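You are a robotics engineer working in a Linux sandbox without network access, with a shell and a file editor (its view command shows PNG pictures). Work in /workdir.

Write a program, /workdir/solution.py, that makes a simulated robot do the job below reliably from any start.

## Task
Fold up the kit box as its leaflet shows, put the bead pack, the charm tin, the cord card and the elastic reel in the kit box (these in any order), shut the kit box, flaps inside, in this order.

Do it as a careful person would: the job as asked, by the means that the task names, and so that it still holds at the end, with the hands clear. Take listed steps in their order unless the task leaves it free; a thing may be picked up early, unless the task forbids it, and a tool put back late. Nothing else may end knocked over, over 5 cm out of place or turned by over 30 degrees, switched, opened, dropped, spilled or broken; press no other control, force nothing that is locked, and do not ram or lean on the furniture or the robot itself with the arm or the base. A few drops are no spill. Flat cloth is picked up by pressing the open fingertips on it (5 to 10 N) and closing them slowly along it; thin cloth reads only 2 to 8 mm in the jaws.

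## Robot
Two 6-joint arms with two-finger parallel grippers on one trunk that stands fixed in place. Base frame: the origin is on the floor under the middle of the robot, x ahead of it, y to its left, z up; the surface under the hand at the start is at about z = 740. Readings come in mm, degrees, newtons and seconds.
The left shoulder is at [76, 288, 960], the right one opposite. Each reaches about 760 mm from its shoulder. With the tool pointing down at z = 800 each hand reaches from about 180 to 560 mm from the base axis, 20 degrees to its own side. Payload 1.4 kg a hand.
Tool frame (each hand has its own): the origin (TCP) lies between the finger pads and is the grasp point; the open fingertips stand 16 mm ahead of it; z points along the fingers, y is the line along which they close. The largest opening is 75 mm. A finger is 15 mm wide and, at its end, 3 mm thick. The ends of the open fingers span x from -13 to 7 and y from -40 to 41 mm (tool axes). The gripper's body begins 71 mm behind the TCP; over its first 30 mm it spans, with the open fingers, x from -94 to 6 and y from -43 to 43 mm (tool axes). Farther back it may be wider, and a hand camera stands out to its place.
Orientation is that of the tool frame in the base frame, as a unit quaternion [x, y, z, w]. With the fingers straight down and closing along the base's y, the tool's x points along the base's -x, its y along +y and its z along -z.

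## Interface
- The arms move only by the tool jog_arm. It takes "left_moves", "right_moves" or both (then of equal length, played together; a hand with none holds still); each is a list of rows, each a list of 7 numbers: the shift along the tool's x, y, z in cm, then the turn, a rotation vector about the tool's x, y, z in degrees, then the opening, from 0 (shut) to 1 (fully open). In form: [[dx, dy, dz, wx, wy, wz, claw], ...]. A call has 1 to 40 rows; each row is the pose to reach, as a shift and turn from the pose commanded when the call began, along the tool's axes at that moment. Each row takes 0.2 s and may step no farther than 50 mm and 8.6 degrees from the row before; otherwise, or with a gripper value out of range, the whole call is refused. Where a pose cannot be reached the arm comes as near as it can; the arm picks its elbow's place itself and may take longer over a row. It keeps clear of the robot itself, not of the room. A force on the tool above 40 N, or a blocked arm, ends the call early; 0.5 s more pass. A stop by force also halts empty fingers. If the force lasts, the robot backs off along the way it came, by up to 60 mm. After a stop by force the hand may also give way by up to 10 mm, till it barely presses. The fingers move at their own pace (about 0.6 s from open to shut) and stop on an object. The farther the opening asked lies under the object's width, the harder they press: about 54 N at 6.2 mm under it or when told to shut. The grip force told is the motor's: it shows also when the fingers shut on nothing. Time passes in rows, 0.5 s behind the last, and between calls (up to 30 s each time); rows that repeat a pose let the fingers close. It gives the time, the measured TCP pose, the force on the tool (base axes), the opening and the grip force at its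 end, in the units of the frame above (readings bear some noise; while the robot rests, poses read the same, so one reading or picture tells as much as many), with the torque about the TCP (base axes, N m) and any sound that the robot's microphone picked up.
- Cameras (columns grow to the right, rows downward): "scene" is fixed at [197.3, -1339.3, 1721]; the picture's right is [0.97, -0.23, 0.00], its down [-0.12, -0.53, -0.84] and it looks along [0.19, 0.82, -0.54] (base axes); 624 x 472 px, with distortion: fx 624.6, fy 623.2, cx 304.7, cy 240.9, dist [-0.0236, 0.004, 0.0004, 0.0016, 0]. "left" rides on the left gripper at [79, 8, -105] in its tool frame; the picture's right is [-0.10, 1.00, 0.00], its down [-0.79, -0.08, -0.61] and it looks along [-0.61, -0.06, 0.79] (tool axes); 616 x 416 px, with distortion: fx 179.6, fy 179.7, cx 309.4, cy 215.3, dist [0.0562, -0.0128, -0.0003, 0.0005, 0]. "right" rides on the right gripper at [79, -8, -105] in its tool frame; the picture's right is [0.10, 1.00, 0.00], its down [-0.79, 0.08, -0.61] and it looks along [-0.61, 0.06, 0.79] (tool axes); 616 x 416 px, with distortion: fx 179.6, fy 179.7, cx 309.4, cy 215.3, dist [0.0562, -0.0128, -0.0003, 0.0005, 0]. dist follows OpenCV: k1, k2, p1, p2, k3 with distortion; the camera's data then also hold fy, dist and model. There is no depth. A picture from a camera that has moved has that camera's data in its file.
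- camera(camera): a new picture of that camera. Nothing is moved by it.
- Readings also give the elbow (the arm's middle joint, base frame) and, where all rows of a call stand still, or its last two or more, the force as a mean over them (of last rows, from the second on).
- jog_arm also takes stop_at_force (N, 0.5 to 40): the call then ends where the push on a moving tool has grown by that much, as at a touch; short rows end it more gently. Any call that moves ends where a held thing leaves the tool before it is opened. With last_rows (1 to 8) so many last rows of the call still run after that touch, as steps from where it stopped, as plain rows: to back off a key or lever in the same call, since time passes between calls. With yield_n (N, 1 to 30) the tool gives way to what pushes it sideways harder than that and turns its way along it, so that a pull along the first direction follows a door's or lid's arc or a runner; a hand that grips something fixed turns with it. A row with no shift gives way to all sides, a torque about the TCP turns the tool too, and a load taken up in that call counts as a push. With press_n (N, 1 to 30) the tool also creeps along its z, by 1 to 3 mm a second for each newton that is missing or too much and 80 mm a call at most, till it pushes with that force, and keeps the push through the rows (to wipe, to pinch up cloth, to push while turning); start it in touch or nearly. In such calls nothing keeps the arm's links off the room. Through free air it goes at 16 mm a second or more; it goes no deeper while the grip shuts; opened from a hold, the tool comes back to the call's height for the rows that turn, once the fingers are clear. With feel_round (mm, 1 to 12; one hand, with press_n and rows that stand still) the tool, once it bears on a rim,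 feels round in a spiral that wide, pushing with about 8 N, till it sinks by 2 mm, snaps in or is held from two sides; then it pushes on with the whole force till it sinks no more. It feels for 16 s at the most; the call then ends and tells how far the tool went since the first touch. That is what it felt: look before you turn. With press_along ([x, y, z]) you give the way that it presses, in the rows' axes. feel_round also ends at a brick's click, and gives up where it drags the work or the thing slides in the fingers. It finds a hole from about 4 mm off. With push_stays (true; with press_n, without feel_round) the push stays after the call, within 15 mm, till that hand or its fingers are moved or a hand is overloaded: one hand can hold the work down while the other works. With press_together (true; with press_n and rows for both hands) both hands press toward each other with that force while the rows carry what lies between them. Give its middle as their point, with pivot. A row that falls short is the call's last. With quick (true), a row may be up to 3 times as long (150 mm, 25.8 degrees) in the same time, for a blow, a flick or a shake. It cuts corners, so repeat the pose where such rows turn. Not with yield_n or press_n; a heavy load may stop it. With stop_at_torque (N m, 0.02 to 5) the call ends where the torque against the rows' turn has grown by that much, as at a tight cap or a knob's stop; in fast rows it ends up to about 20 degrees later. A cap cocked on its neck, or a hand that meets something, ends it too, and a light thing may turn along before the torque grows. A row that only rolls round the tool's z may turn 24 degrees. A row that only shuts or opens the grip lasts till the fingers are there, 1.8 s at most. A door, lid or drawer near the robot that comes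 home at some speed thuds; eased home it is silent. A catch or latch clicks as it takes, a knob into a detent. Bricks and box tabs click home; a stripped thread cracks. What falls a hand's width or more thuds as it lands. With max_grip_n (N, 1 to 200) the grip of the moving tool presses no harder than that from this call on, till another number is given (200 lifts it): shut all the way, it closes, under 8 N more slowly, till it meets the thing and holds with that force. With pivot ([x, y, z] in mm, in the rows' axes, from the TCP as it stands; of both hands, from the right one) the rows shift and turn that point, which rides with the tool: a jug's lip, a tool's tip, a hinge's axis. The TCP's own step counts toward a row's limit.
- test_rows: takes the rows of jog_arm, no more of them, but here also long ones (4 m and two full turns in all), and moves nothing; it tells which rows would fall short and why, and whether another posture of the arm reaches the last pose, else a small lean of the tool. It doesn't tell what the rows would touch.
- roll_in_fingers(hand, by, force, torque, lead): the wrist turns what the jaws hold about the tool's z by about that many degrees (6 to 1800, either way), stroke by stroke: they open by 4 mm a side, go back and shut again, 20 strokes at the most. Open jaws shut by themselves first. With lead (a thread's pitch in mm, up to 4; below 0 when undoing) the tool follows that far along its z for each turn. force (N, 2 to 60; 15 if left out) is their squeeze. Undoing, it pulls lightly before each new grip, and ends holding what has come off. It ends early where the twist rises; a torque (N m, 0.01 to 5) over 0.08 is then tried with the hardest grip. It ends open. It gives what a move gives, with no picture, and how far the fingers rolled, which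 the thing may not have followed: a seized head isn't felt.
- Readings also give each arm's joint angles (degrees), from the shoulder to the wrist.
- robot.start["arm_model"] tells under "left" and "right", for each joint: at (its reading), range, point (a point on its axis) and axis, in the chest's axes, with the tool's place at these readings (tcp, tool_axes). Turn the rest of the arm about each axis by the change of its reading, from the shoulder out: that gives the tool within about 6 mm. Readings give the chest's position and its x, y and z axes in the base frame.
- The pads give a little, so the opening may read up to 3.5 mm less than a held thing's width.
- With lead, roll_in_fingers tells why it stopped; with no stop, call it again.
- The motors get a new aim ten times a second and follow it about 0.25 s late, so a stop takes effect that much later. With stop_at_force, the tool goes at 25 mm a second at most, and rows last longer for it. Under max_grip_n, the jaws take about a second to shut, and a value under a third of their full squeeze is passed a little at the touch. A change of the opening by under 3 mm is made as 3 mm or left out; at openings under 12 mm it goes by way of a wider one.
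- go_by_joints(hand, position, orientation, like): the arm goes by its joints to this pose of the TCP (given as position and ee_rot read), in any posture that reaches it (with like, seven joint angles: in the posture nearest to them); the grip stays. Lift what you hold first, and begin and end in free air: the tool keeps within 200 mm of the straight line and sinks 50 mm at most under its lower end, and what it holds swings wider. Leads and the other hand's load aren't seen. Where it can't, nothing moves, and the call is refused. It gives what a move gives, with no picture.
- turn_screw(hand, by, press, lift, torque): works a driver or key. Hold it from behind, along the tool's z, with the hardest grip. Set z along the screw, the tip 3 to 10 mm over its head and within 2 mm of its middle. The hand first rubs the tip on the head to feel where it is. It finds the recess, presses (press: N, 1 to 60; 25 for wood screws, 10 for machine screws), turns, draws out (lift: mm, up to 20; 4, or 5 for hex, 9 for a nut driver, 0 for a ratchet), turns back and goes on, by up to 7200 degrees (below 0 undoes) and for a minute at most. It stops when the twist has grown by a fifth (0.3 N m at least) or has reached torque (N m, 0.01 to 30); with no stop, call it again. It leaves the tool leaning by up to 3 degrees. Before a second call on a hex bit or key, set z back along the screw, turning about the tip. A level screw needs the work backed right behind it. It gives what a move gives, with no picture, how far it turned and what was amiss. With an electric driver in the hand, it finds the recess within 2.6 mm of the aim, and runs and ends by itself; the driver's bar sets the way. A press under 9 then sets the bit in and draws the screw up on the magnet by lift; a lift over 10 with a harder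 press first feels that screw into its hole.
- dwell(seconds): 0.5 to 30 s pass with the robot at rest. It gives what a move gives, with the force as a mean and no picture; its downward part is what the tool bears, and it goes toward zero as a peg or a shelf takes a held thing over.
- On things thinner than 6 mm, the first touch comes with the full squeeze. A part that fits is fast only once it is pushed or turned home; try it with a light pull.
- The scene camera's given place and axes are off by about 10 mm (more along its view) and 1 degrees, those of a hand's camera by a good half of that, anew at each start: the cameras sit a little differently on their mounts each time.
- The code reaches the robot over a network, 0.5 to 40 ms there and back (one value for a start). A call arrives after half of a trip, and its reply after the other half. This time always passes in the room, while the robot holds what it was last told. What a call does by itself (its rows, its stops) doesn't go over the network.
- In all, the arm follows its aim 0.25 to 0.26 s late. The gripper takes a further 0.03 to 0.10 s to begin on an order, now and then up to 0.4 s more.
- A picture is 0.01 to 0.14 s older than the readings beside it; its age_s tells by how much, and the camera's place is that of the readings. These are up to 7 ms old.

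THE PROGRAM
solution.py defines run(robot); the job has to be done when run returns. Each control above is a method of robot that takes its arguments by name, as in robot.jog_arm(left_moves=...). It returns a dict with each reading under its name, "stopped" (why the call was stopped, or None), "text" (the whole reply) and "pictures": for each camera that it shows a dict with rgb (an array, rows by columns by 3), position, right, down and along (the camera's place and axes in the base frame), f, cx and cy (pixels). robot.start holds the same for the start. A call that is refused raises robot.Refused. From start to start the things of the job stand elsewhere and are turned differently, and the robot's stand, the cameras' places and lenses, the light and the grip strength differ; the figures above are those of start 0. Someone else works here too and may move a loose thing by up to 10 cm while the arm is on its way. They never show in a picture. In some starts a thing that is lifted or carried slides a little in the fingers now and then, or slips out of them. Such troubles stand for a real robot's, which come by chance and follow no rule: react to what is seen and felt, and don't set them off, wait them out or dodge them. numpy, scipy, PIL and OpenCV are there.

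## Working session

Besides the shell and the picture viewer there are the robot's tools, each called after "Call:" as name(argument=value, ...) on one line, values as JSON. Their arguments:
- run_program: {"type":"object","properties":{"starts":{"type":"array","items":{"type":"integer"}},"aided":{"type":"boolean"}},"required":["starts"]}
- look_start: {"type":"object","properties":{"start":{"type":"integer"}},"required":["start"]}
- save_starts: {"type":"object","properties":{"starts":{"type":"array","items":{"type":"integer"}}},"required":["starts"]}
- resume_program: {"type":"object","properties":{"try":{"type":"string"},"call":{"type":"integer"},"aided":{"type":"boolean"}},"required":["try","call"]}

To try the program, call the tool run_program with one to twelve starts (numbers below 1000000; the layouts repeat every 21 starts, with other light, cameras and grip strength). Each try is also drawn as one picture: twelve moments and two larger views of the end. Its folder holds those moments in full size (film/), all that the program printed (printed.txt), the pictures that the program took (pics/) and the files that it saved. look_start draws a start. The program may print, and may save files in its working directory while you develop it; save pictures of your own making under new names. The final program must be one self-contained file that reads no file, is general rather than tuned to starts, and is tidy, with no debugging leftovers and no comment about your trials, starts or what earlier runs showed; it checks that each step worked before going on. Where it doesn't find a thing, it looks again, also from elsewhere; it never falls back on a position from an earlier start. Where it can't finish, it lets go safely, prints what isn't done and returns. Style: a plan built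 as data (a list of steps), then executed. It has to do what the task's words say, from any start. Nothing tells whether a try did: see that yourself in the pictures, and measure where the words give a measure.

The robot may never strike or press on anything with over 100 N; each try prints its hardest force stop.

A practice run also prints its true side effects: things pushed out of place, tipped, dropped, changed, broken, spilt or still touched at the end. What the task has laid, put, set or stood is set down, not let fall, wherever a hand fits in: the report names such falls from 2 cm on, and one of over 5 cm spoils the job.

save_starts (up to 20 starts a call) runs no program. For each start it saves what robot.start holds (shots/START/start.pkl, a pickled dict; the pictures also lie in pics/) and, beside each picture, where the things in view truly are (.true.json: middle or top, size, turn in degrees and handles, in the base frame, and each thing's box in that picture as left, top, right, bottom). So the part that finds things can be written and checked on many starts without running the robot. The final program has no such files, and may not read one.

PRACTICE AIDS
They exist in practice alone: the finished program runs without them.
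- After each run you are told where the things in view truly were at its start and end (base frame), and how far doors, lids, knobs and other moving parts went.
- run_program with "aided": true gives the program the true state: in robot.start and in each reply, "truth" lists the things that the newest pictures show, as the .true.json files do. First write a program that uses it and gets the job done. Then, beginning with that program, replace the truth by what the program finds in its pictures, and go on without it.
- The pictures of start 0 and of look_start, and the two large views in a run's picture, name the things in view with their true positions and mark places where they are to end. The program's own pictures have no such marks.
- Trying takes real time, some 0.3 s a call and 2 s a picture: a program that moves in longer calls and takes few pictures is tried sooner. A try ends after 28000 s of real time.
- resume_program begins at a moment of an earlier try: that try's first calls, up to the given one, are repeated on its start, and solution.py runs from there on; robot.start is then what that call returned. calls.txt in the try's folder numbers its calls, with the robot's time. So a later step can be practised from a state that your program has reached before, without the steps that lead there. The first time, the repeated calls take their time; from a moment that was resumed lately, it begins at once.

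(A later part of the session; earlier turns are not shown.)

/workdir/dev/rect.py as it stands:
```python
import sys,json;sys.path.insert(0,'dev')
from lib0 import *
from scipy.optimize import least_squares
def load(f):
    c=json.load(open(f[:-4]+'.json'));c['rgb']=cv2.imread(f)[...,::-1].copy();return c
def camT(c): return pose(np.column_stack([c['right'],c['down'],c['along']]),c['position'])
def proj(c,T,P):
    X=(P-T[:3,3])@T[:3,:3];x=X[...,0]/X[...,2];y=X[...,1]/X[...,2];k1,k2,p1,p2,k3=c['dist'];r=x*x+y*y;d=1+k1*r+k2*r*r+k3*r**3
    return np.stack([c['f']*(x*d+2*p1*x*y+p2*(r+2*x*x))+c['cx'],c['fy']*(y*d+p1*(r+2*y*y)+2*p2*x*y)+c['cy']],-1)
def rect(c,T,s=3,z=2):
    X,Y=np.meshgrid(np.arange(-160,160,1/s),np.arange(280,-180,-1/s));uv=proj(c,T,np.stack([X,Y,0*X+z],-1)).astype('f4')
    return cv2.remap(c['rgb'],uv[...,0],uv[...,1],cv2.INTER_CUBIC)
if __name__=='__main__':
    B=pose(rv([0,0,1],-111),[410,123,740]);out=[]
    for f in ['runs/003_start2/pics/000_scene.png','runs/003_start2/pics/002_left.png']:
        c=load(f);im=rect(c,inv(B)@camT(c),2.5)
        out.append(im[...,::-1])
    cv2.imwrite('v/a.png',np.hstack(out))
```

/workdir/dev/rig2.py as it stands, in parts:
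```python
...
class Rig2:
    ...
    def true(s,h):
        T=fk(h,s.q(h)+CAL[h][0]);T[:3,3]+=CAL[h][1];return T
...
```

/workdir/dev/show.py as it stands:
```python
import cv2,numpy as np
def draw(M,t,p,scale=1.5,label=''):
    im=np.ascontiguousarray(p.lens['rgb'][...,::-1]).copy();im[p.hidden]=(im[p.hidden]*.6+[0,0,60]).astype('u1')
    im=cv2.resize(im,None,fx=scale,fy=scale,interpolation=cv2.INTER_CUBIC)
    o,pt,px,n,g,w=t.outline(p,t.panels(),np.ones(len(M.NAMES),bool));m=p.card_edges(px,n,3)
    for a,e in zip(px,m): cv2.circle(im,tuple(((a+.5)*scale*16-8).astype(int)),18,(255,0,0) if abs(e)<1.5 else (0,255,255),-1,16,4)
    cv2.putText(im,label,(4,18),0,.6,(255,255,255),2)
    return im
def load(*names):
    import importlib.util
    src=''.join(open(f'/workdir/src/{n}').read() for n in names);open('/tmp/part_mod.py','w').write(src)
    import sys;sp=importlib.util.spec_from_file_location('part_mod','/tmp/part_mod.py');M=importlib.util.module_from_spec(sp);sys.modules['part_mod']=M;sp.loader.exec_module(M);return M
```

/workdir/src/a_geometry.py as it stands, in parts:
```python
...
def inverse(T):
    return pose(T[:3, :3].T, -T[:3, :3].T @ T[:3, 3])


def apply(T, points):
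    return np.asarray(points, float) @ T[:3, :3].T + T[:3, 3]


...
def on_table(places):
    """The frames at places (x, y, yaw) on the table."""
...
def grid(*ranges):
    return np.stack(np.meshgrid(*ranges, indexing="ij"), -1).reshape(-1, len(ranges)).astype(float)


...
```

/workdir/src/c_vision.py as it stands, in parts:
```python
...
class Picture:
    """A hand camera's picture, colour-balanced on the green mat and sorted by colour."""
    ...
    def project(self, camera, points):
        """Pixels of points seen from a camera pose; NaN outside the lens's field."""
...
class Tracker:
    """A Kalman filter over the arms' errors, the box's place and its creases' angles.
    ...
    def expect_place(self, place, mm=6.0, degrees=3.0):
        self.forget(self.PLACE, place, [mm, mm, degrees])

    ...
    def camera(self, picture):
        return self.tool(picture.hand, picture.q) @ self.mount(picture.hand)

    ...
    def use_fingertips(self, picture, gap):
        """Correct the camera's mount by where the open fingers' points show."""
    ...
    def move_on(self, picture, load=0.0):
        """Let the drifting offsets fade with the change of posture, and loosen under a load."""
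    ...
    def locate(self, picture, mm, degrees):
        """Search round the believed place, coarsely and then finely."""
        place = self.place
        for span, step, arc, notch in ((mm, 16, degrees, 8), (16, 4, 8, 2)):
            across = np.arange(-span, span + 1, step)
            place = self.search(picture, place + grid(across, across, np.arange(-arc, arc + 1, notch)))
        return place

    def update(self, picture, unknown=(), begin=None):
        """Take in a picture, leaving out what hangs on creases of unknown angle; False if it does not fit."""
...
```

```bash
cd /workdir && ls runs | tr '\n' ' '; cat dev/model.py | head -60; cat dev/lay.py; cat dev/top.py; python3 -c "
import json;d=json.load(open('shots/7/pics/000_scene.true.json'));print(json.dumps(d)[:2500])"
```

```text
002_start1 003_start2 004_start19 005_start19 006_start19 007_start19 008_start19 009_start19 010_start19 011_start19 012_start19 013_start19 014_start19 015_start19 016_start19 017_start19 018_start19 019_start19 020_start19 021_start19 022_start19 023_start19 024_start19 025_start19 026_start19 027_start19 028_start19 029_start19 030_start19 031_start19 032_start19 033_start19 034_start19 035_start19 036_start19 037_start19 038_start19 039_start19 040_start19 041_start19 042_start19 043_start19 044_start1 044_start3 044_start4 044_start7 045_start1 045_start3 045_start7 def mirror(pts): return pts+[(-x,y) for x,y in pts[::-1]]
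PANELS={'floor':(None,None,None,mirror([(96.5,-64),(96.5,64)])),
 'front wall':('floor',(0,-64),(0,-1),mirror([(96.5,-107),(96.5,-64)])),
 'wall top':('front wall',(0,-107),(0,-1),mirror([(93.5,-114),(93.5,-107)])),
 'inner wall':('wall top',(0,-114),(0,-1),mirror([(90.9,-154.8),(93.5,-114)])),
 'back wall':('floor',(0,64),(0,1),mirror([(96,64),(96,107)])),
 'lid':('back wall',(0,107),(0,1),mirror([(92,107),(92,225)])),
 'flap':('lid',(0,225),(0,1),mirror([(86.9,225),(74.5,260)]))}
for h,s in(('left',-1),('right',1)):
    m=lambda pts:[(s*x,y) for x,y in pts[::s]]
    PANELS[h+' side']=('floor',(s*96.5,0),(s,0),m([(96.5,-61),(139.6,-61),(139.6,61),(96.5,61)]))
    PANELS[h+' front ear']=(h+' side',(0,-61),(0,-1),m([(99,-116.3),(127.8,-116.3),(137.8,-96.2),(137.8,-61),(99,-61)]))
    PANELS[h+' back ear']=(h+' side',(0,61),(0,1),m([(99,61),(137.4,61),(137.4,93.7),(127,113.8),(99,113.8)]))
    PANELS[h+' lid wing']=('lid',(s*92,0),(s,0),m([(92,114),(99.2,116.6),(113.4,129.9),(126.1,152.9),(126.1,206.2),(92,218.7)]))
def placed(name,ang):
    parent,o,u,_=PANELS[name]
    if parent is None: return np.eye(4)
    return placed(parent,ang)@about([*o,1.5],rv([u[1],-u[0],0],ang.get(name,0)))
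def balls(h,T):
    "spheres that cover hand, camera and forearm"
    L=[(x,y,-86,22) for x in(-76,-44,-12) for y in(-25,25)]+[(-44,0,z,33) for z in(-120,-145)]+[(80,-8*SIGN[h],-116,24),(45,0,-125,10),(15,0,-125,10),(-20,0,-50,22),(-50,0,-58,20),(-8,0,-18,14),(0,0,8,7)]
    L=np.array(L,float);P=chain(h,ik(h,T))[1]
    return np.vstack([np.c_[L[:,:3]@T[:3,:3].T+T[:3,3],L[:,3]],[[*P[4],40],[*P[3],42]],[[*(P[3]+(P[2]-P[3])*f),38] for f in(.25,.5,.75)]])
def gap_between(L,R):
    a,b=balls('left',L),balls('right',R);D=np.linalg.norm(a[:,None,:3]-b[None,:,:3],axis=2)-a[:,3,None]-b[None,:,3]
    return D.min(),np.unravel_index(D.argmin(),D.shape)
def hand_points(h,gap):
    P=[]
    for z in np.arange(16,-72,-7.):
        for x in np.linspace(7,-13-.93*(16-z),2+int((16-z)/9)+1):
            for s in(-1,1): P+=[(x,s*gap/2,z,0),(x,s*min(gap/2+3+.23*(16-z),max(43,gap/2+12)),z,0)]
    P+=[(x,y,z,0) for x in np.linspace(-94,6,9) for y in np.linspace(-43,43,8) for z in(-71,-101)]
    P+=[(-44,0,z,33) for z in(-120,-145,-170)]+[(80,-8*SIGN[h],-116,24),(45,0,-125,10),(15,0,-125,10)]
    return np.array(P,float)
def clearance(h,T,gap,ang,skip=()):
    "least distance of the hand at T (box frame) to the panels"
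    P=hand_points(h,gap);best=(99,'')
    for name,(_,_,_,poly) in PANELS.items():
        if name in skip: continue
        K=inv(placed(name,ang))@T;Q=P[:,:3]@K[:3,:3].T+K[:3,3];V=np.array(poly,float);E=np.roll(V,-1,0)-V
        if abs(Q[:,2]).min()>60: continue
        D=Q[:,None,:2]-V;t=np.clip((D*E).sum(2)/(E*E).sum(1),0,1);d=np.linalg.norm(D-t[...,None]*E,axis=2).min(1)
        c=E[:,0]*D[...,1]-E[:,1]*D[...,0];d[(c>=0).all(1)|(c<=0).all(1)]=0
        d=np.hypot(d,Q[:,2]-1.5)-P[:,3]-1.5;i=d.argmin();best=min(best,(round(d[i]),name+str(P[i,:3].round())))
    return best
import json,glob,numpy as np,cv2
img=np.full((4*300,5*330,3),255,np.uint8)
def things(s):
    d={}
    for c in('scene','left','right'):
        j=json.load(open(f'/workdir/shots/{s}/pics/000_{c}.true.json'))
        for t in (j if isinstance(j,list) else j['things']): d[t['name']]=t
    return d
for s in range(20):
    d=things(s)
    o=np.array([(s%5)*330,(s//5)*300])
    px=lambda p:(o+[165+(60-p[1])*.36,295-(p[0]-50)*.36]).astype(int)
    def poly(c,yaw,pts,col):
        a=np.radians(yaw);R=np.array([[np.cos(a),-np.sin(a)],[np.sin(a),np.cos(a)]])
        cv2.polylines(img,[np.array([px(c[:2]+R@p) for p in np.array(pts,float)])],True,col,1)
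    b=d['kit box'];c=np.array(b['centre'])
    poly(c,b['yaw'],[(-91,-157),(91,-157),(96,-116),(139,-116),(139,113),(126,150),(126,206),(87,225),(74,260),(-74,260),(-87,225),(-126,206),(-126,150),(-139,113),(-139,-116),(-96,-116)],(200,0,200))
    poly(c,b['yaw'],[(-96,-64),(96,-64),(96,64),(-96,64)],(200,0,200))
    for n,t in d.items():
        if n.startswith('kit box') or 'centre' not in t: continue
        w,h=t['size'][0]/2,t['size'][1]/2
        poly(np.array(t['centre']),t['yaw'],[(-w,-h),(w,-h),(w,h),(-w,h)],(0,100,0))
    for y in(300,-300): cv2.circle(img,tuple(px([60,y])),3,(0,0,0),-1)
    for x in(300,600): cv2.line(img,tuple(px([x,450])),tuple(px([x,-350])),(220,220,220))
    cv2.line(img,tuple(px([100,0])),tuple(px([850,0])),(220,220,220))
    cv2.putText(img,f"{s} {c[:2]} {b['yaw']}",tuple(o+[5,15]),0,.45,(0,0,0))
cv2.imwrite('/workdir/v/a.png',img)
import sys;sys.path.insert(0,'dev')
from rect import *
out=[]
for s in range(20):
    c=load(f'shots/{s}/pics/000_scene.png');T=camT(c)
    Y,X=np.meshgrid(np.arange(700,-600,-3.6),np.arange(1000,100,-3.6));uv=proj(c,T,np.stack([X,Y,0*X+740],-1)).astype('f4')
    im=cv2.remap(c['rgb'],uv[...,0],uv[...,1],cv2.INTER_LINEAR)[...,::-1].copy()
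    px=lambda x,y:(int((700-y)/3.6),int((1000-x)/3.6))
    for y in(-300,0,300): cv2.line(im,px(100,y),px(1000,y),(0,255,255),1)
    for x in(300,600): cv2.line(im,px(x,700),px(x,-600),(0,255,255),1)
    cv2.putText(im,str(s),(3,20),0,.7,(0,0,255),2);out.append(im)
cv2.imwrite('v/a.png',np.vstack([np.hstack(out[i:i+4]) for i in range(0,20,4)]))
{"time_s": 0.0, "things": [{"name": "kit box", "centre": [494.0, 216.0, 741.0], "size": [193.0, 128.0, 3.0], "yaw": -81.0, "tilt": 0, "foot_top_z": [740.0, 743.0], "box": [296, 276, 387, 359]}, {"name": "bead pack", "centre": [606.0, -111.0, 754.0], "size": [58.0, 30.0, 17.0], "yaw": 59.0, "tilt": 0, "foot_top_z": [746.0, 763.0], "box": [275, 197, 301, 218]}, {"name": "kit box inside", "top": [495.0, 216.0, 743.0], "size": [166.0, 91.0], "yaw": -81.0}, {"name": "charm tin", "centre": [546.0, -74.0, 754.0], "size": [43.0, 43.0, 17.0], "yaw": 59.0, "tilt": 0, "foot_top_z": [746.0, 763.0], "box": [305, 209, 325, 225]}, {"name": "cord card", "centre": [482.0, -35.0, 754.0], "size": [62.0, 32.0, 17.0], "yaw": 59.0, "tilt": 0, "foot_top_z": [746.0, 763.0], "box": [331, 217, 357, 238]}, {"name": "elastic reel", "centre": [418.0, 4.0, 754.0], "size": [46.0, 46.0, 16.0], "yaw": 59.0, "tilt": 0, "foot_top_z": [746.0, 762.0], "box": [364, 230, 388, 249]}, {"name": "kit box inner wall", "centre": [360.0, 195.0, 741.0], "handles": [[347.0, 193.0, 741.0]], "moves": "turns", "axis": [-0.16, 0.99, 0.0], "pivot": [381.0, 198.0, 741.0], "now": -0.0, "shut_open": [90.0, 0.0], "box": [390, 275, 441, 349]}, {"name": "kit box wall top", "centre": [384.0, 199.0, 741.0], "moves": "turns", "axis": [-0.16, 0.99, 0.0], "pivot": [388.0, 199.0, 741.0], "now": -0.0, "shut_open": [90.0, 0.0], "box": [387, 276, 417, 349]}, {"name": "kit box front wall", "centre":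 [409.0, 203.0, 741.0], "moves": "turns", "axis": [-0.16, 0.99, 0.0], "pivot": [430.0, 206.0, 741.0], "now": -0.0, "shut_open": [90.0, 0.0], "box": [364, 275, 414, 353]}, {"name": "kit box right front ear", "centre": [426.0, 86.0, 741.0], "handles": [[404.0, 87.0, 741.0]], "moves": "turns", "axis": [-0.16, 0.99, 0.0], "pivot": [453.0, 89.0, 741.0], "now": -0.0, "shut_open": [90.0, 0.0], "box": [358, 262, 391, 276]}, {"name": "kit box left front ear", "centre": [388.0, 319.0, 741.0], "handles": [[369.0, 307.0, 741.0]], "moves": "turns", "axis": [-0.16, 0.99, 0.0], "pivot": [415.0, 324.0, 741.0], "now": -0.0, "shut_open": [90.0, 0.0], "box": [385, 351, 424, 372]}, {"name": "kit box right side", "centre": [512.0, 100.0, 741.0], "moves": "turns", "axis": [-0.99, -0.16, 0.0], "pivot": [509.0, 121.0, 741.0], "now": 0.0, "shut_open": [90.0, 0.0], "box": [296, 263, 362, 281]}, {"name": "beige goods board", "centre": [512.0, -53.0, 743.0], "size": [100.0, 290.0, 6.0], "yaw": 59.0, "tilt": 0, "foot_top_z": [740.0, 746.0], "box": [262, 197,
```

```bash
cd /workdir && grep -v '^ ' runs/015_start19/printed.txt | cut -c1-220 | head -60; ls v | tail -60 | tr '\n' ' '
```

```text
left 306.37778863886086 839.0285452439128 left hand would fall short: row 24, 25, 26, 27, 28, 29, 30, 31, 32, 33, 34, 35, 36 (row 24: the arm would meet the robot's body; short by 6.0 mm and 0.0 degrees; no clear posture
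left 257.9267770607661 745.424467526373 left hand would fall short: row 36 (row 36: the arm would meet the robot's body; short by 8.0 mm and 0.0 degrees; no clear posture reaches the last pose from here; it does with the
left -62.17218969872049 878.7927329642324 every row is in reach
left -135.84016442726852 764.2639078574324 left hand would fall short: row 18, 19, 20, 21, 22, 23, 24, 25, 26, 27, 28, 29, 30, 31, 32, 33, 34, 35, 36 (row 18: the arm would meet the robot's body; short by 5.0 mm and 0.0 
a.png b.png lay.png 
```

```bash
cd /workdir && python3 dev/lay.py && cp v/a.png v/lay.png; for r in 016 017 018 019 020; do echo "== $r"; cut -c1-230 runs/${r}_start19/printed.txt | head -48; done
```

```text
== 016
down t4 l tip [-23.   -2.3   0.2] e [-3.  -2.3 -1.8] F [-0.7 -1.  12.4] g 75 |  | [-0.  0.  1.] -93.0 
drag1 t5 l tip [-26.6  -3.5   0.6] e [-0.6  6.5 -1.4] F [ 4.8  8.1 11.3] g 75 |  | [-0.  0.  1.] -93.0 
[-2.5 -5.7 -9. ]
drag2 t6 l tip [-29.6  -5.9   0.9] e [ 2.4 14.1 -1.1] F [ 5.7  8.8 10.7] g 75 |  | [-1.9 -2.1  1. ] -93.0 
[-4.  -8.9 -4.8]
drag3 t8 l tip [-37.3 -13.8   0.9] e [ 0.7 16.2 -1.1] F [ 5.2  8.2 10.8] g 75 |  | [-8.6 -8.5  1. ] -91.0 
[-3.4 -8.7 -5.8]
drag4 t9 l tip [-43.8 -21.8   1. ] e [ 0.2 18.2 -1. ] F [ 4.5  5.7 10.5] g 75 |  | [-15.2 -15.8   1. ] -90.0 
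[-3.5 -9.4 -4.9]
up t11 l tip [-44.6 -21.7  50.7] e [-0.   3.   0.7] F [ 1.7  3.2 -2.6] g 75 |  | [-17.  -19.9   1. ] -90.0 
up10 t20 l tip [-138.2   -5.     7.3] e [ 2.7 -5.  -0.5] F [-9.4  0.1 -1.8] g 0 | ls=10 | [-0.  0.  1.] -90.0 
up20 t21 l tip [-135.6   -5.    16.4] e [ 3.2 -5.   1.1] F [-11.7  -6.8   0.1] g 0 | ls=22 | [-0.  0.  1.] -90.0 
up30 t22 l tip [-121.6   -6.7   22.5] e [14.  -6.7  0.1] F [-7.3 -8.7  2. ] g 0 | ls=10 | [-0.  0.  1.] -90.0 
off t25 l tip [-154.5   -0.5    2.2] e [-0.8 -0.5 -0.6] F [ 1.7 -5.8  3.2] g 0 | ls=10 | [-0.  0.  1.] -90.0 
under t26 l tip [-137.3   -1.7    0.9] e [-6.3 -1.7 -1.1] F [-4.5  4.  -1.3] g 0 | ls=10 | [-0.  0.  1.] -90.0 
L aim28 got19 r38 f2.0 fe0.6 t28 l tip [-134.2   -1.6   10.9] e [-8.9 -1.6 -2. ] F [-5.   8.2 -4.9] g 0 | ls=23 | [-0.  0.  1.] -90.0 
L aim37 got27 r38 f3.6 fe1.9 t28 l tip [-131.8   -1.6   15.9] e [-8.7 -1.6 -1.4] F [-6.3  7.6 -4.9] g 0 | ls=30 | [-0.  0.  1.] -90.0 
L aim45 got34 r37 f5.3 fe3.8 t29 l tip [-129.    -2.3   19.5] e [-8.6 -2.3 -1.4] F [-7.7  2.2 -3.6] g 0 | ls=35 | [-0.  0.  1.] -90.0 
L aim52 got68 r37 f7.2 fe5.1 t30 l tip [-112.5   -1.3   33.4] e [ 5.3 -1.3  9.7] F [-4.4  2.1 -1.5] g 0 | ls=66 | [-0.  0.  1.] -90.0 
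L aim86 got100 r34 f5.5 fe3.6 t31 l tip [-93.4  -1.6  34.7] e [ 8.1 -1.6  3. ] F [-3.8  3.4 -2. ] g 0 | ls=97 | [-0.  0.  1.] -90.0 
L aim118 got119 r32 f4.0 fe5.3 t32 l tip [-83.8  -2.4  30. ] e [ 0.7 -2.4  0.3] F [-5.1  5.6  0.2] g 0 | ls=115 | [-0.  0.  1.] -90.0 
L aim137 got140 r31 f4.3 fe4.0 t33 l tip [-74.9  -2.7  23.1] e [ 1.  -2.7 -1.2] F [-2.9  0.6  5.9] g 0 | ls=134 | [-0.  0.  1.] -90.0 
L aim158 got144 r29 f4.3 fe11.0 t34 l tip [-73.9  -2.8  21.3] e [-5.  -2.8  5.9] F [-3.5 -4.3  9.8] g 0 | lfe=-4 ls=137 lbe=-4 | [-0.  0.  1.] -90.0 
L aim162 got146 r29 f6.6 fe12.0 t35 l tip [-73.1  -2.9  20.2] e [-5.1 -2.9  6.6] F [-5.  -2.1  9.4] g 0 | lfe=-9 ls=139 lbe=-9 | [-0.  0.  1.] -90.0 
L aim164 got150 r29 f9.1 fe13.9 t36 l tip [-72.4  -3.   18.3] e [-4.9 -3.   5.9] F [-5.3 -0.6 14. ] g 0 | lfe=-15 ls=142 lbe=-14 | [-0.  0.  1.] -90.0 
L aim168 got154 r28 f11.4 fe16.3 t36 l tip [-71.9  -3.2  16.5] e [-5.1 -3.2  6.1] F [-6.1 -3.8 16.1] g 0 | lfe=-21 ls=144 lbe=-21 | [-0.  0.  1.] -90.0 
L aim172 got157 r28 f13.8 fe19.0 t37 l tip [-71.6  -3.2  15. ] e [-5.3 -3.2  6.5] F [-4.6  1.2 17.5] g 0 | lfe=-27 ls=146 lbe=-27 | [-0.  0.  1.] -90.0 
L aim175 got159 r27 f14.0 fe19.9 t38 l tip [-71.2  -3.1  13.7] e [-5.3 -3.1  6.7] F [-5.   2.5 18.9] g 0 | lfe=-33 ls=148 lbe=-33 | [-0.  0.  1.] -90.0 
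rest t39 | lfe=-14 ls=83 lbe=-14 | [-0.  0.  1.] -90.0 
== 017
up t9 l tip [-47.6 -25.8  52.3] e [-2.   1.5  2.3] F [ 0.3  0.  -2.1] g 75 |  | [-17.  -19.9   2. ] -89.0 
up10 t18 l tip [-137.8   -5.     7. ] e [ 3.  -5.  -0.8] F [-10.   -4.8  -0.7] g 0 | ls=10 | [-0.  0.  1.] -89.0 
up20 t19 l tip [-135.8   -5.    14.8] e [ 3.  -5.  -0.5] F [-10.8  -2.7  -1.3] g 0 | ls=19 | [-0.  0.  1.] -89.0 
up30 t20 l tip [-131.6   -5.    23.9] e [ 4.  -5.   1.5] F [-10.3  -5.6   2. ] g 0 | ls=33 | [-0.  0.  1.] -89.0 
L aim35 got26 r36 f3.0 fe1.8 ls=30
L aim51 got50 r35 f4.6 fe4.5 ls=50
L aim75 got82 r33 f5.1 fe4.6 ls=77
L aim107 got110 r32 f4.6 fe4.2 ls=106
L aim135 got139 r30 f4.5 fe3.9 ls=133
L aim143 got142 r30 f4.4 fe6.6 ls=135
== left up t32 | lfe=-1 ls=70 lbe=-1 | [-0.  0.  1.] -89.0 
pinched t39 l tip [-97.7  -2.2  18.6] e [ 1.9 -2.2 -0.1] F [-0.6  0.1  2. ] g 2 | lfe=-1 ls=79 lbe=-1 | [ 3.  -2.1  2. ] -89.0 
tilt20 t40 l tip [-102.3   -1.3   18.1] e [ 0.4 -1.3  0.2] F [-0.2 -3.2  1.7] g 2 | lfe=-1 ls=70 lbe=-1 | [ 3.  -2.1  2. ] -89.0 
tilt30 t41 l tip [-105.4   -2.    16.5] e [ 0.1 -2.  -0.1] F [ 1.1 -1.9  1.8] g 2 | lfe=-1 ls=60 lbe=-1 | [ 2. -2.  2.] -89.0 
tilt40 t42 l tip [-107.7   -1.9   14.9] e [ 0.4 -1.9  0.1] F [ 2.1 -6.4  1.6] g 2 | lfe=-1 ls=50 lbe=-1 | [ 2. -1.  2.] -89.0 
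under t43 r tip [126.4   0.5   2.7] e [ 1.4  0.5 -0.3] F [ 2.6 -4.8  2.3] g 0 | lfe=-1 ls=50 lbe=-1 | [ 2. -1.  2.] -89.0 
down t45 l tip [-100.1   -0.5   19.2] e [ 1.1 -0.5  0.8] F [-0.4 -0.4 -1.7] g 2 r tip [126.2   0.5   2.8] e [ 1.2  0.5 -0.2] F [ 2.9 -4.3  1.6] g 0 | lfe=-1 ls=74 lbe=-1 | [ 2. -1.  2.] -89.0 
off t47 r tip [126.1   0.6   2.8] e [ 1.1  0.6 -0.2] F [ 2.4 -5.3  2. ] g 0 | lfe=-1 ls=69 lbe=-1 | [ 2. -0.  2.] -89.0 
held t50 r tip [123.7   0.7   2.7] e [ 0.7  0.7 -0.3] F [ 2.6 -3.6  1.4] g 0 | lfe=-1 ls=69 lbe=-1 | [-0. -1.  1.] -89.0 
R aim35 got59 r31 f3.0 fe0.5 lfe=-1 ls=69 lbe=-1
R aim84 got85 r30 f0.2 fe0.0 lfe=-1 ls=69 lbe=-1
R aim110 got112 r31 f0.4 fe0.0 lfe=-1 ls=69 lbe=-1
R aim137 got139 r29 f0.6 fe-0.6 lfe=-1 ls=69 lbe=-1
R aim143 got147 r30 f0.7 fe-0.5 lfe=-1 ls=69 lbe=-1
waited t60 | lfe=-1 ls=69 lbe=-1 | [-0. -1.  1.] -89.0 
== right up t62 | lfe=-1 ls=69 lbe=-1 | [-0. -1.  1.] -89.0 
== 018
L aim160 got152 r27 f14.0 fe18.3 lfe=-11 ls=141 lbe=-11
L aim170 got157 r26 f15.5 fe21.5 lfe=-22 ls=145 lbe=-22
L aim170 got160 r26 f17.6 fe22.5 lfe=-30 ls=148 lbe=-30
L aim170 got163 r27 f19.3 fe23.2 lfe=-40 ls=150 lbe=-40
L aim170 got172 r27 f20.0 fe21.7 lfe=-70 ls=159 lbe=-70
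== left up t36 | lfe=-34 ls=86 lbe=-34 | [-0.  0.  1.] -89.0 
pinched t44 l tip [-98.7   8.4  15.9] e [-0.3 -1.6 -3. ] F [-0.1  0.7  2.8] g 2 | lfe=-34 ls=84 lbe=-34 | [-1. -2.  1.] -89.0 
tilt5 t45 l tip [-98.5  10.7  25.2] e [-0.1 -1.3 -2.6] F [ -0.1 -10.9   1.4] g 2 | lfe=-34 ls=83 rbe=1 bw=2 lbe=-34 | [ 2. -0. 11.] -89.0 5
tilt10 t46 l tip [-98.8  14.8  35.9] e [-0.4 -0.1 -0.6] F [ -1.7 -11.2   1.2] g 2 | lfe=-34 ls=84 rbe=1 bw=4 lbe=-34 | [ 2.  2. 23.] -90.0 9
under t47 r tip [129.  -39.1  -0.5] e [ 6.   0.9 -3.5] F [ 4.2 -4.9  1.8] g 0 | lfe=-34 ls=83 rbe=1 bw=4 lbe=-34 | [-1.9  3.  21. ] -90.0 9
down t48 l tip [-101.9   10.8   21.3] e [-3.5  0.1 -1.2] F [-0.6  7.4 -1.5] g 2 r tip [127.  -39.9  -0.3] e [ 4.   0.1 -3.3] F [ 1.4 -4.9  1.9] g 0 | lfe=-34 ls=88 rbe=1 bw=1 lbe=-34 | [-5.   0.1 12. ] -89.0 4
off t51 r tip [126.1 -39.9  -0.2] e [ 3.1  0.1 -3.2] F [ 2.3 -4.7  2.4] g 0 | lfe=-34 ls=85 rbe=1 lbe=-34 | [-13.    1.2   2. ] -90.0 
held t53 r tip [125.8 -39.7  -0.1] e [ 2.8  0.3 -3.1] F [ 1.5 -4.2  1.7] g 0 | lfe=-34 ls=85 rbe=1 lbe=-34 | [-13.    1.2   1. ] -90.0 
R aim45 got70 r35 f3.0 fe0.4 lfe=-34 ls=85 rbe=1 lbe=-34
R aim95 got95 r33 f0.0 fe-0.6 lfe=-34 ls=85 rbe=1 lbe=-34
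R aim120 got120 r31 f0.4 fe0.4 lfe=-34 ls=85 rbe=1 lbe=-34
R aim143 got146 r30 f0.8 fe-0.5 lfe=-34 ls=85 rbe=1 lbe=-34
R aim160 got192 r22 f14.0 fe8.0 lfe=-34 ls=85 rbe=1 lbe=-34
== right up t60 | lfe=-34 ls=85 rbe=1 lbe=-34 | [-0.  0.  1.] -90.0 
== 019
phi0 psi0 N8 start [135.2  -6.1  -1.2] F[-5.1  1.4 -2.8] | dz1.7 edge0.0 | dz7.7 edge5.5 | dz16.8 edge0.1 SLIP
phi0 psi25 N8 start [134.8  -8.4  -1.7] F[-6.1  3.6 -5.8] | dz1.7 edge0.0 | dz6.7 edge4.3 | dz22.0 edge0.5 SLIP
phi12 psi10 N5 start [136.2  -7.4  -1.5] F[-4.5  3.1 -6.1] | dz1.5 edge0.5 | dz6.1 edge3.5 | dz13.4 edge0.6 SLIP
phi12 psi10 N8 start [135.9  -6.9  -1.5] F[-5.7  2.6 -5.8] | dz1.1 edge0.6 | dz6.9 edge5.5 | dz8.6 edge7.2 | dz9.5 edge7.8
phi12 psi10 N12 start [134.4  -8.2  -1. ] F[-7.3  2.4 -4.6] | dz3.5 edge2.0 | dz10.0 edge8.4 | dz12.3 edge10.3 | dz13.4 edge11.4
phi12 psi30 N8 start [135.8  -6.3  -1.9] F[-5.7  3.  -5. ] | dz1.7 edge0.2 | dz6.6 edge4.6 | dz9.5 edge7.1 | dz10.6 edge7.6
phi22 psi30 N8 start [134.7  -6.9  -2. ] F[-5.4  3.1 -4.5] | dz1.2 edge-0.0 | dz7.0 edge4.9 | dz13.3 edge1.1 SLIP
phi22 psi15 N8 start [135.2  -7.1  -1.6] F[-5.4  2.1 -2.9] | dz2.1 edge2.2 | dz5.9 edge5.1 | dz8.5 edge1.1 SLIP
phi-10 psi15 N8 start [133.1  -6.9  -0.9] F[-4.9  1.6 -2.5] | dz2.1 edge1.1 | dz6.0 edge4.0 | dz21.5 edge1.4 SLIP
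end t82 | rs=2 | [-2. -1.  1.] -90.0 
== 020
L aim150 got146 r29 f12.0 fe11.5 lfe=-5 ls=137 lbe=-5
L aim150 got150 r29 f12.0 fe14.2 lfe=-12 ls=140 lbe=-12
waited t43 | lfe=-22 ls=144 lbe=-22 | [ 1. -0.  1.] -89.0 
== left up t44 | lfe=-9 ls=87 lbe=-9 | [ 1. -0.  1.] -89.0 
pinched t52 l tip [-99.7   9.3  22.1] e [ 1.4 -0.7 -0.4] F [0.1 0.3 2.7] g 2 | lfe=-9 ls=78 lbe=-9 | [ 2. -2.  1.] -89.0 
tilt15 t52 l tip [-92.3   8.4  66.6] e [-0.6 -1.6 -6.3] F [-0.4  1.2 -3.9] g 2 | fw=1 lfe=-9 rs=13 ls=72 bw=3 lbe=-9 | [ 4.  -2.1 23. ] -89.0 13
tilt30 t53 l tip [-72.1   7.7 113.9] e [-2.6 -2.3 -5.6] F [-3.4 -5.4 -2.7] g 2 | fw=1 lfe=-9 rs=28 ls=65 bw=7 lbe=-9 | [12.9 -3.2 47. ] -89.0 28
tilt40 t54 l tip [-53.    8.5 140.2] e [-4.8 -1.5 -6.6] F [ -5.9 -11.5  -4.7] g 2 | fw=1 lfe=-9 rs=36 ls=62 bw=10 lbe=-9 | [20.9 -3.4 60. ] -89.0 37
down t56 l tip [-94.5   9.3  65.2] e [-1.8 -0.7 -4.4] F [ 2.6  8.4 -0.1] g 2 r tip [113.7  -3.2  -3. ] e [ 1.7 -3.2 -5. ] F [ 0.2 -0.  16.9] g 0 | fw=2 lfe=-9 rs=13 ls=73 bw=2 lbe=-9 | [ 3.  -2.1 23. ] -89.0 13
down t58 l tip [-100.8    9.1   22.5] e [ 0.3 -0.9 -0.1] F [-0.  -1.2  2.2] g 2 | fw=1 lfe=-9 rs=12 ls=78 lbe=-9 | [ 2. -2.  2.] -89.0 
off t60 r tip [114.6  -2.4  37.8] e [ 0.9  0.8 -2.2] F [-0.1 -0.1 -1.9] g 0 | fw=1 lfe=-9 rs=12 ls=78 lbe=-9 | [ 2. -2.  2.] -89.0 
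held t63 r tip [114.6  -2.2  38. ] e [ 0.9  1.  -2. ] F [-0.5  0.1 -2. ] g 0 | fw=1 lfe=-9 rs=12 ls=78 lbe=-9 | [ 2. -2.  1.] -89.0 
R aim35 got32 r37 f3.0 fe3.2 fw=1 lfe=-9 rs=33 ls=78 lbe=-9
R aim57 got49 r36 f3.8 fe4.9 fw=1 lfe=-9 rs=48 ls=78 lbe=-9
R aim74 got81 r35 f5.3 fe4.4 fw=1 lfe=-9 rs=76 ls=78 lbe=-9
R aim106 got106 r30 f4.8 fe4.6 fw=1 lfe=-9 rs=100 ls=78 lbe=-9
R aim131 got123 r15 f5.2 fe7.7 fw=1 lfe=-9 rs=111 ls=78 lbe=-9
R aim143 got135 r14 f6.6 fe9.5 fw=1 lfe=-9 rs=118 ls=78 lbe=-9
R aim143 got144 r14 f7.0 fe8.7 lfe=-9 rs=128 ls=78 lbe=-9
R aim160 got168 r13 f17.0 fe19.1 rfe=-4 lfe=-9 rs=137 ls=78 rbe=-4 lbe=-9
== right up t75 | lfe=-9 rs=71 ls=78 lbe=-9 | [0. 0. 1.] -89.0 
```

View /workdir/v/lay.png

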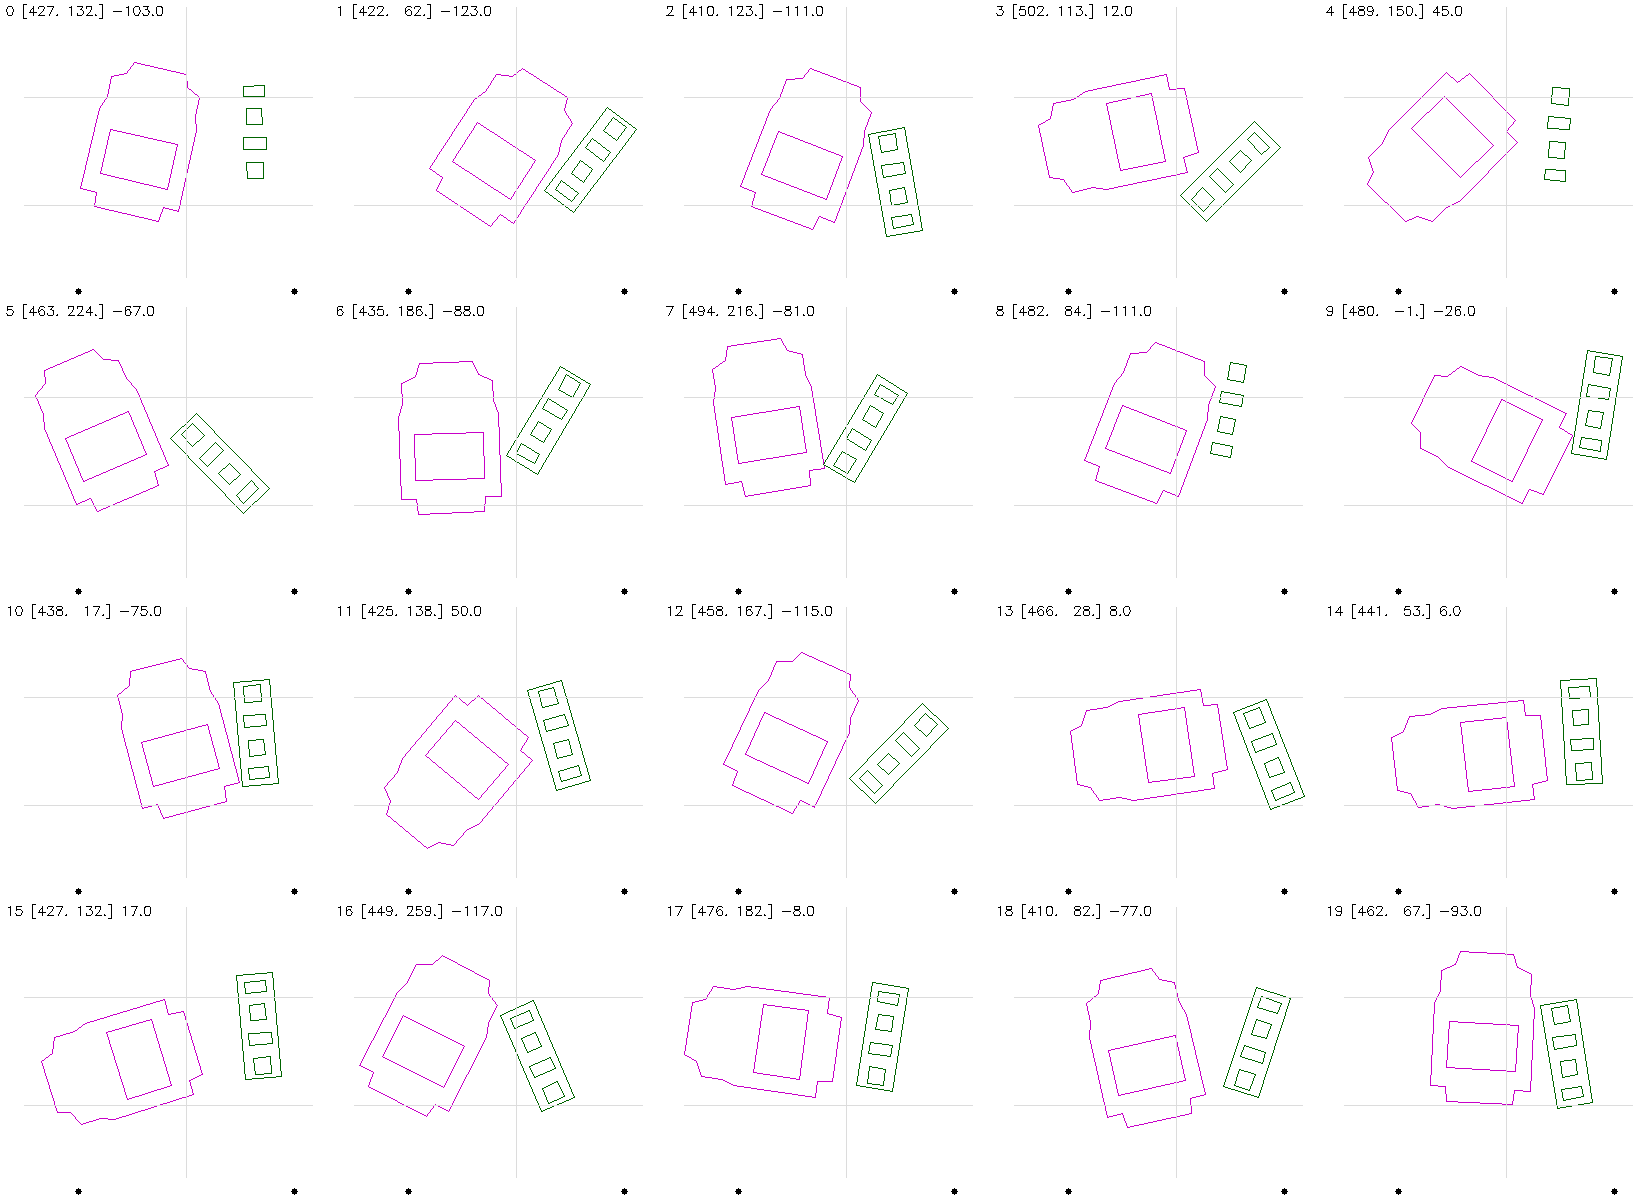

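```bash
cd /workdir && cat > dev/t_view.py <<'E'
import pickle,sys,cv2,numpy as np
L=pickle.load(open(sys.argv[1],'rb'))
ims=[L[0]['pictures'][h]['rgb'] for h in('left','right')]+[l[1]['rgb'] for l in L[1:]]
ims=[i[...,::-1] for i in ims][:9]
cv2.imwrite('v/a.png',np.vstack([np.hstack(ims[i:i+3]) for i in(0,3,6)]))
E
python3 dev/t_view.py runs/045_start7/log.pkl; cat runs/045_start7/printed.txt | head -20 | cut -c1-300; ls runs/045_start7 runs/045_start7/pics | head -50 | tr '\n' ' '
```

```text
runs/045_start7: calls.txt film film.png log.pkl log.txt pics printed.txt solution.py  runs/045_start7/pics: 000_left.json 000_left.png 000_right.json 000_right.png 000_scene.json 000_scene.png 002_left.json 002_left.png 003_right.json 003_right.png 009_left.json 009_left.png 010_right.json 010_right.png 016_left.json 016_left.png 017_right.json 017_right.png 023_left.json 023_left.png 024_right.json 024_right.png 
```

View /workdir/v/a.png

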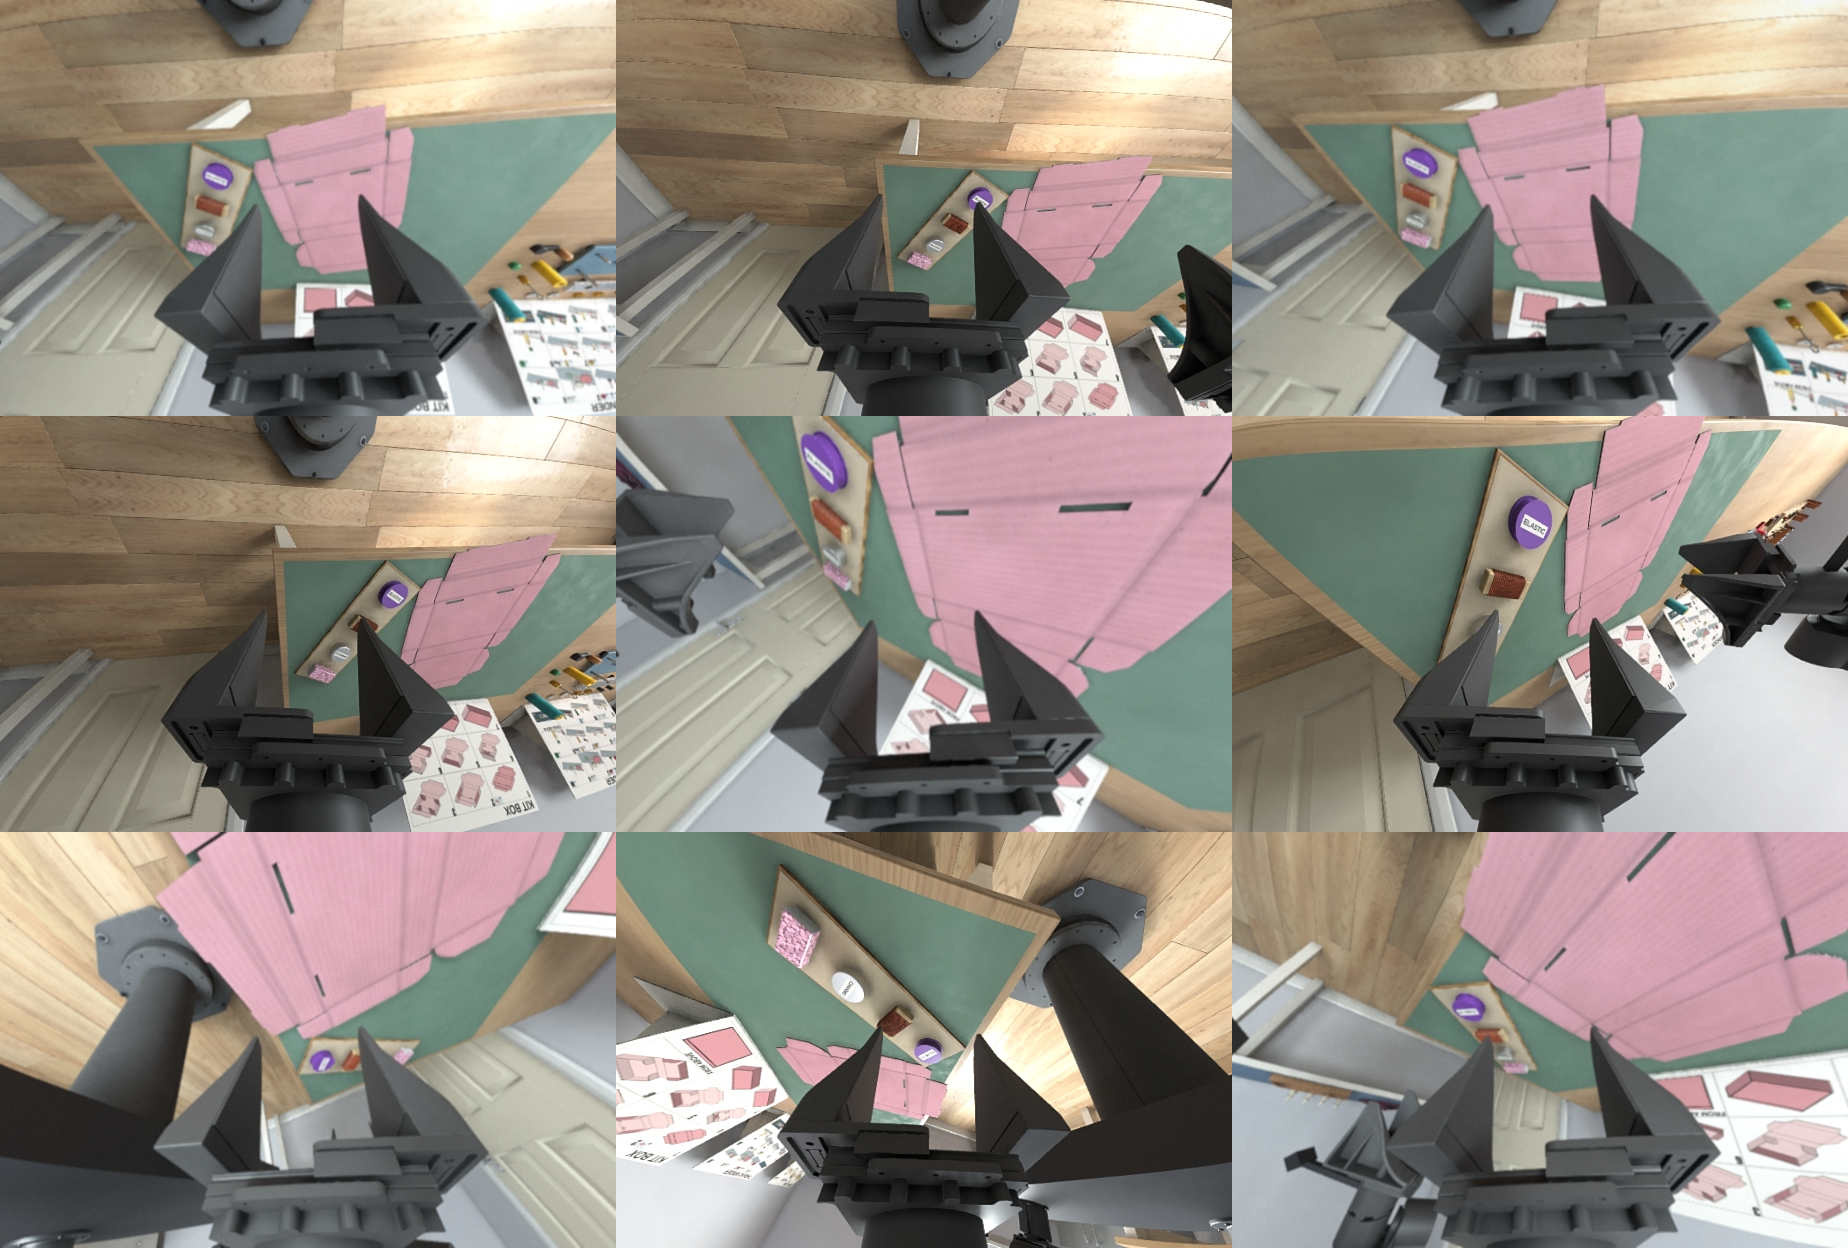

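```bash
cd /workdir && cat > dev/t_map.py <<'E'
import sys,pickle,json,time;sys.path.insert(0,'dev')
from show import *
M=load('a_geometry.py','b_card.py','c_vision.py');np.set_printoptions(precision=2,suppress=True,linewidth=200)
def things(s):
    d={}
    for c in('scene','left','right'):
        for t in json.load(open(f'shots/{s}/pics/000_{c}.true.json'))['things']: d[t['name']]=t
    return d
def calib(s):
    L=pickle.load(open(f'runs/045_start{s}/log.pkl','rb'));t=M.Tracker(L[0])
    P=[M.Picture(h,L[0]['pictures'][h],t.mounts[h]) for h in M.HANDS]+[M.Picture(l[0],l[1],t.mounts[l[0]]) for l in L[1:]]
    t.x[t.PLACE]=450,100,0;t.expect_place(t.locate(P[0],192,180),60,20)
    for i,p in enumerate(P):
        t.move_on(p);f=t.use_fingertips(p,75);ok=t.update(p,begin=t.locate(p,64,16) if i<4 else None);print(i,f,ok,np.round(t.last_fit),t.place,end=' | ')
    print();return t,P
if __name__=='__main__':
  rows=[]
  for s in(1,3,7):
    t,P=calib(s);T=things(s);b=T['kit box'];print(b['centre'],b['yaw']);G=M.on_table(t.place)@M.inverse(M.on_table([*b['centre'][:2],b['yaw']]))
    ims=[]
    for n in('bead pack','charm tin','cord card','elastic reel'):
        c=M.apply(G,T[n]['centre']);g=M.grid(np.arange(50,-50,-.8),np.arange(50,-50,-.8),[9]).reshape(125,125,3)+c
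        for i in(3,5,7):
            p=P[i];px=p.project(t.camera(p),g).astype('f4');ims.append(cv2.remap(p.rgb,px[...,0],px[...,1],1))
    rows.append(np.hstack(ims))
  cv2.imwrite('v/a.png',cv2.resize(np.vstack(rows)[...,::-1],None,fx=1.2,fy=1.2))
E
python3 dev/t_map.py
```

```text
0 True True [117. 137.] [ 413.28   56.9  -122.96] | 1 True True [112. 119.] [ 418.51   59.05 -124.02] | 2 True True [152. 168.] [ 413.78   59.74 -123.52] | 3 True True [147. 150.] [ 412.69   60.02 -122.84] | 4 True True [91. 93.] [ 412.32   59.92 -122.74] | 5 True True [133. 136.] [ 411.93   61.33 -122.53] | 6 True True [138. 142.] [ 413.35   61.51 -122.61] | 7 True True [138. 142.] [ 414.42   62.12 -122.47] | 8 True True [116. 121.] [ 414.42   62.02 -122.45] | 9 True True [116. 124.] [ 413.83   61.41 -122.55] | 
[422.0, 62.0, 741.0] -123.0
0 True True [84. 86.] [495.07 111.13  13.78] | 1 False True [37. 38.] [495.38 114.86  13.88] | 2 True True [138. 139.] [491.86 120.72  13.74] | 3 True True [115. 119.] [500.36 121.78  13.56] | 4 True True [114. 120.] [500.49 121.56  13.57] | 5 False True [138. 146.] [500.21 122.34  13.58] | 6 True True [127. 142.] [501.65 122.47  13.46] | 7 True True [68. 71.] [502.54 123.3   13.5 ] | 8 True True [135. 143.] [502.41 123.47  13.51] | 9 True True [44. 45.] [502.52 123.57  13.48] | 
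[502.0, 113.0, 741.0] 12.0
0 True True [98. 99.] [501.78 209.9  -83.35] | 1 True True [74. 76.] [498.13 215.5  -81.01] | 2 False True [119. 119.] [495.79 217.46 -80.6 ] | 3 False True [85. 87.] [494.   215.14 -81.03] | 4 True True [106. 109.] [492.85 215.73 -80.61] | 5 False True [84. 89.] [492.41 216.67 -80.6 ] | 6 True True [113. 116.] [493.13 216.11 -80.58] | 7 True True [44. 46.] [492.85 214.89 -80.67] | 8 False True [112. 133.] [493.05 215.13 -80.69] | 9 True True [33. 36.] [493.11 215.02 -80.68] | 
[494.0, 216.0, 741.0] -81.0[ WARN:0@4.760] global loadsave.cpp:1063 imwrite_ Unsupported depth image for selected encoder is fallbacked to CV_8U.
```

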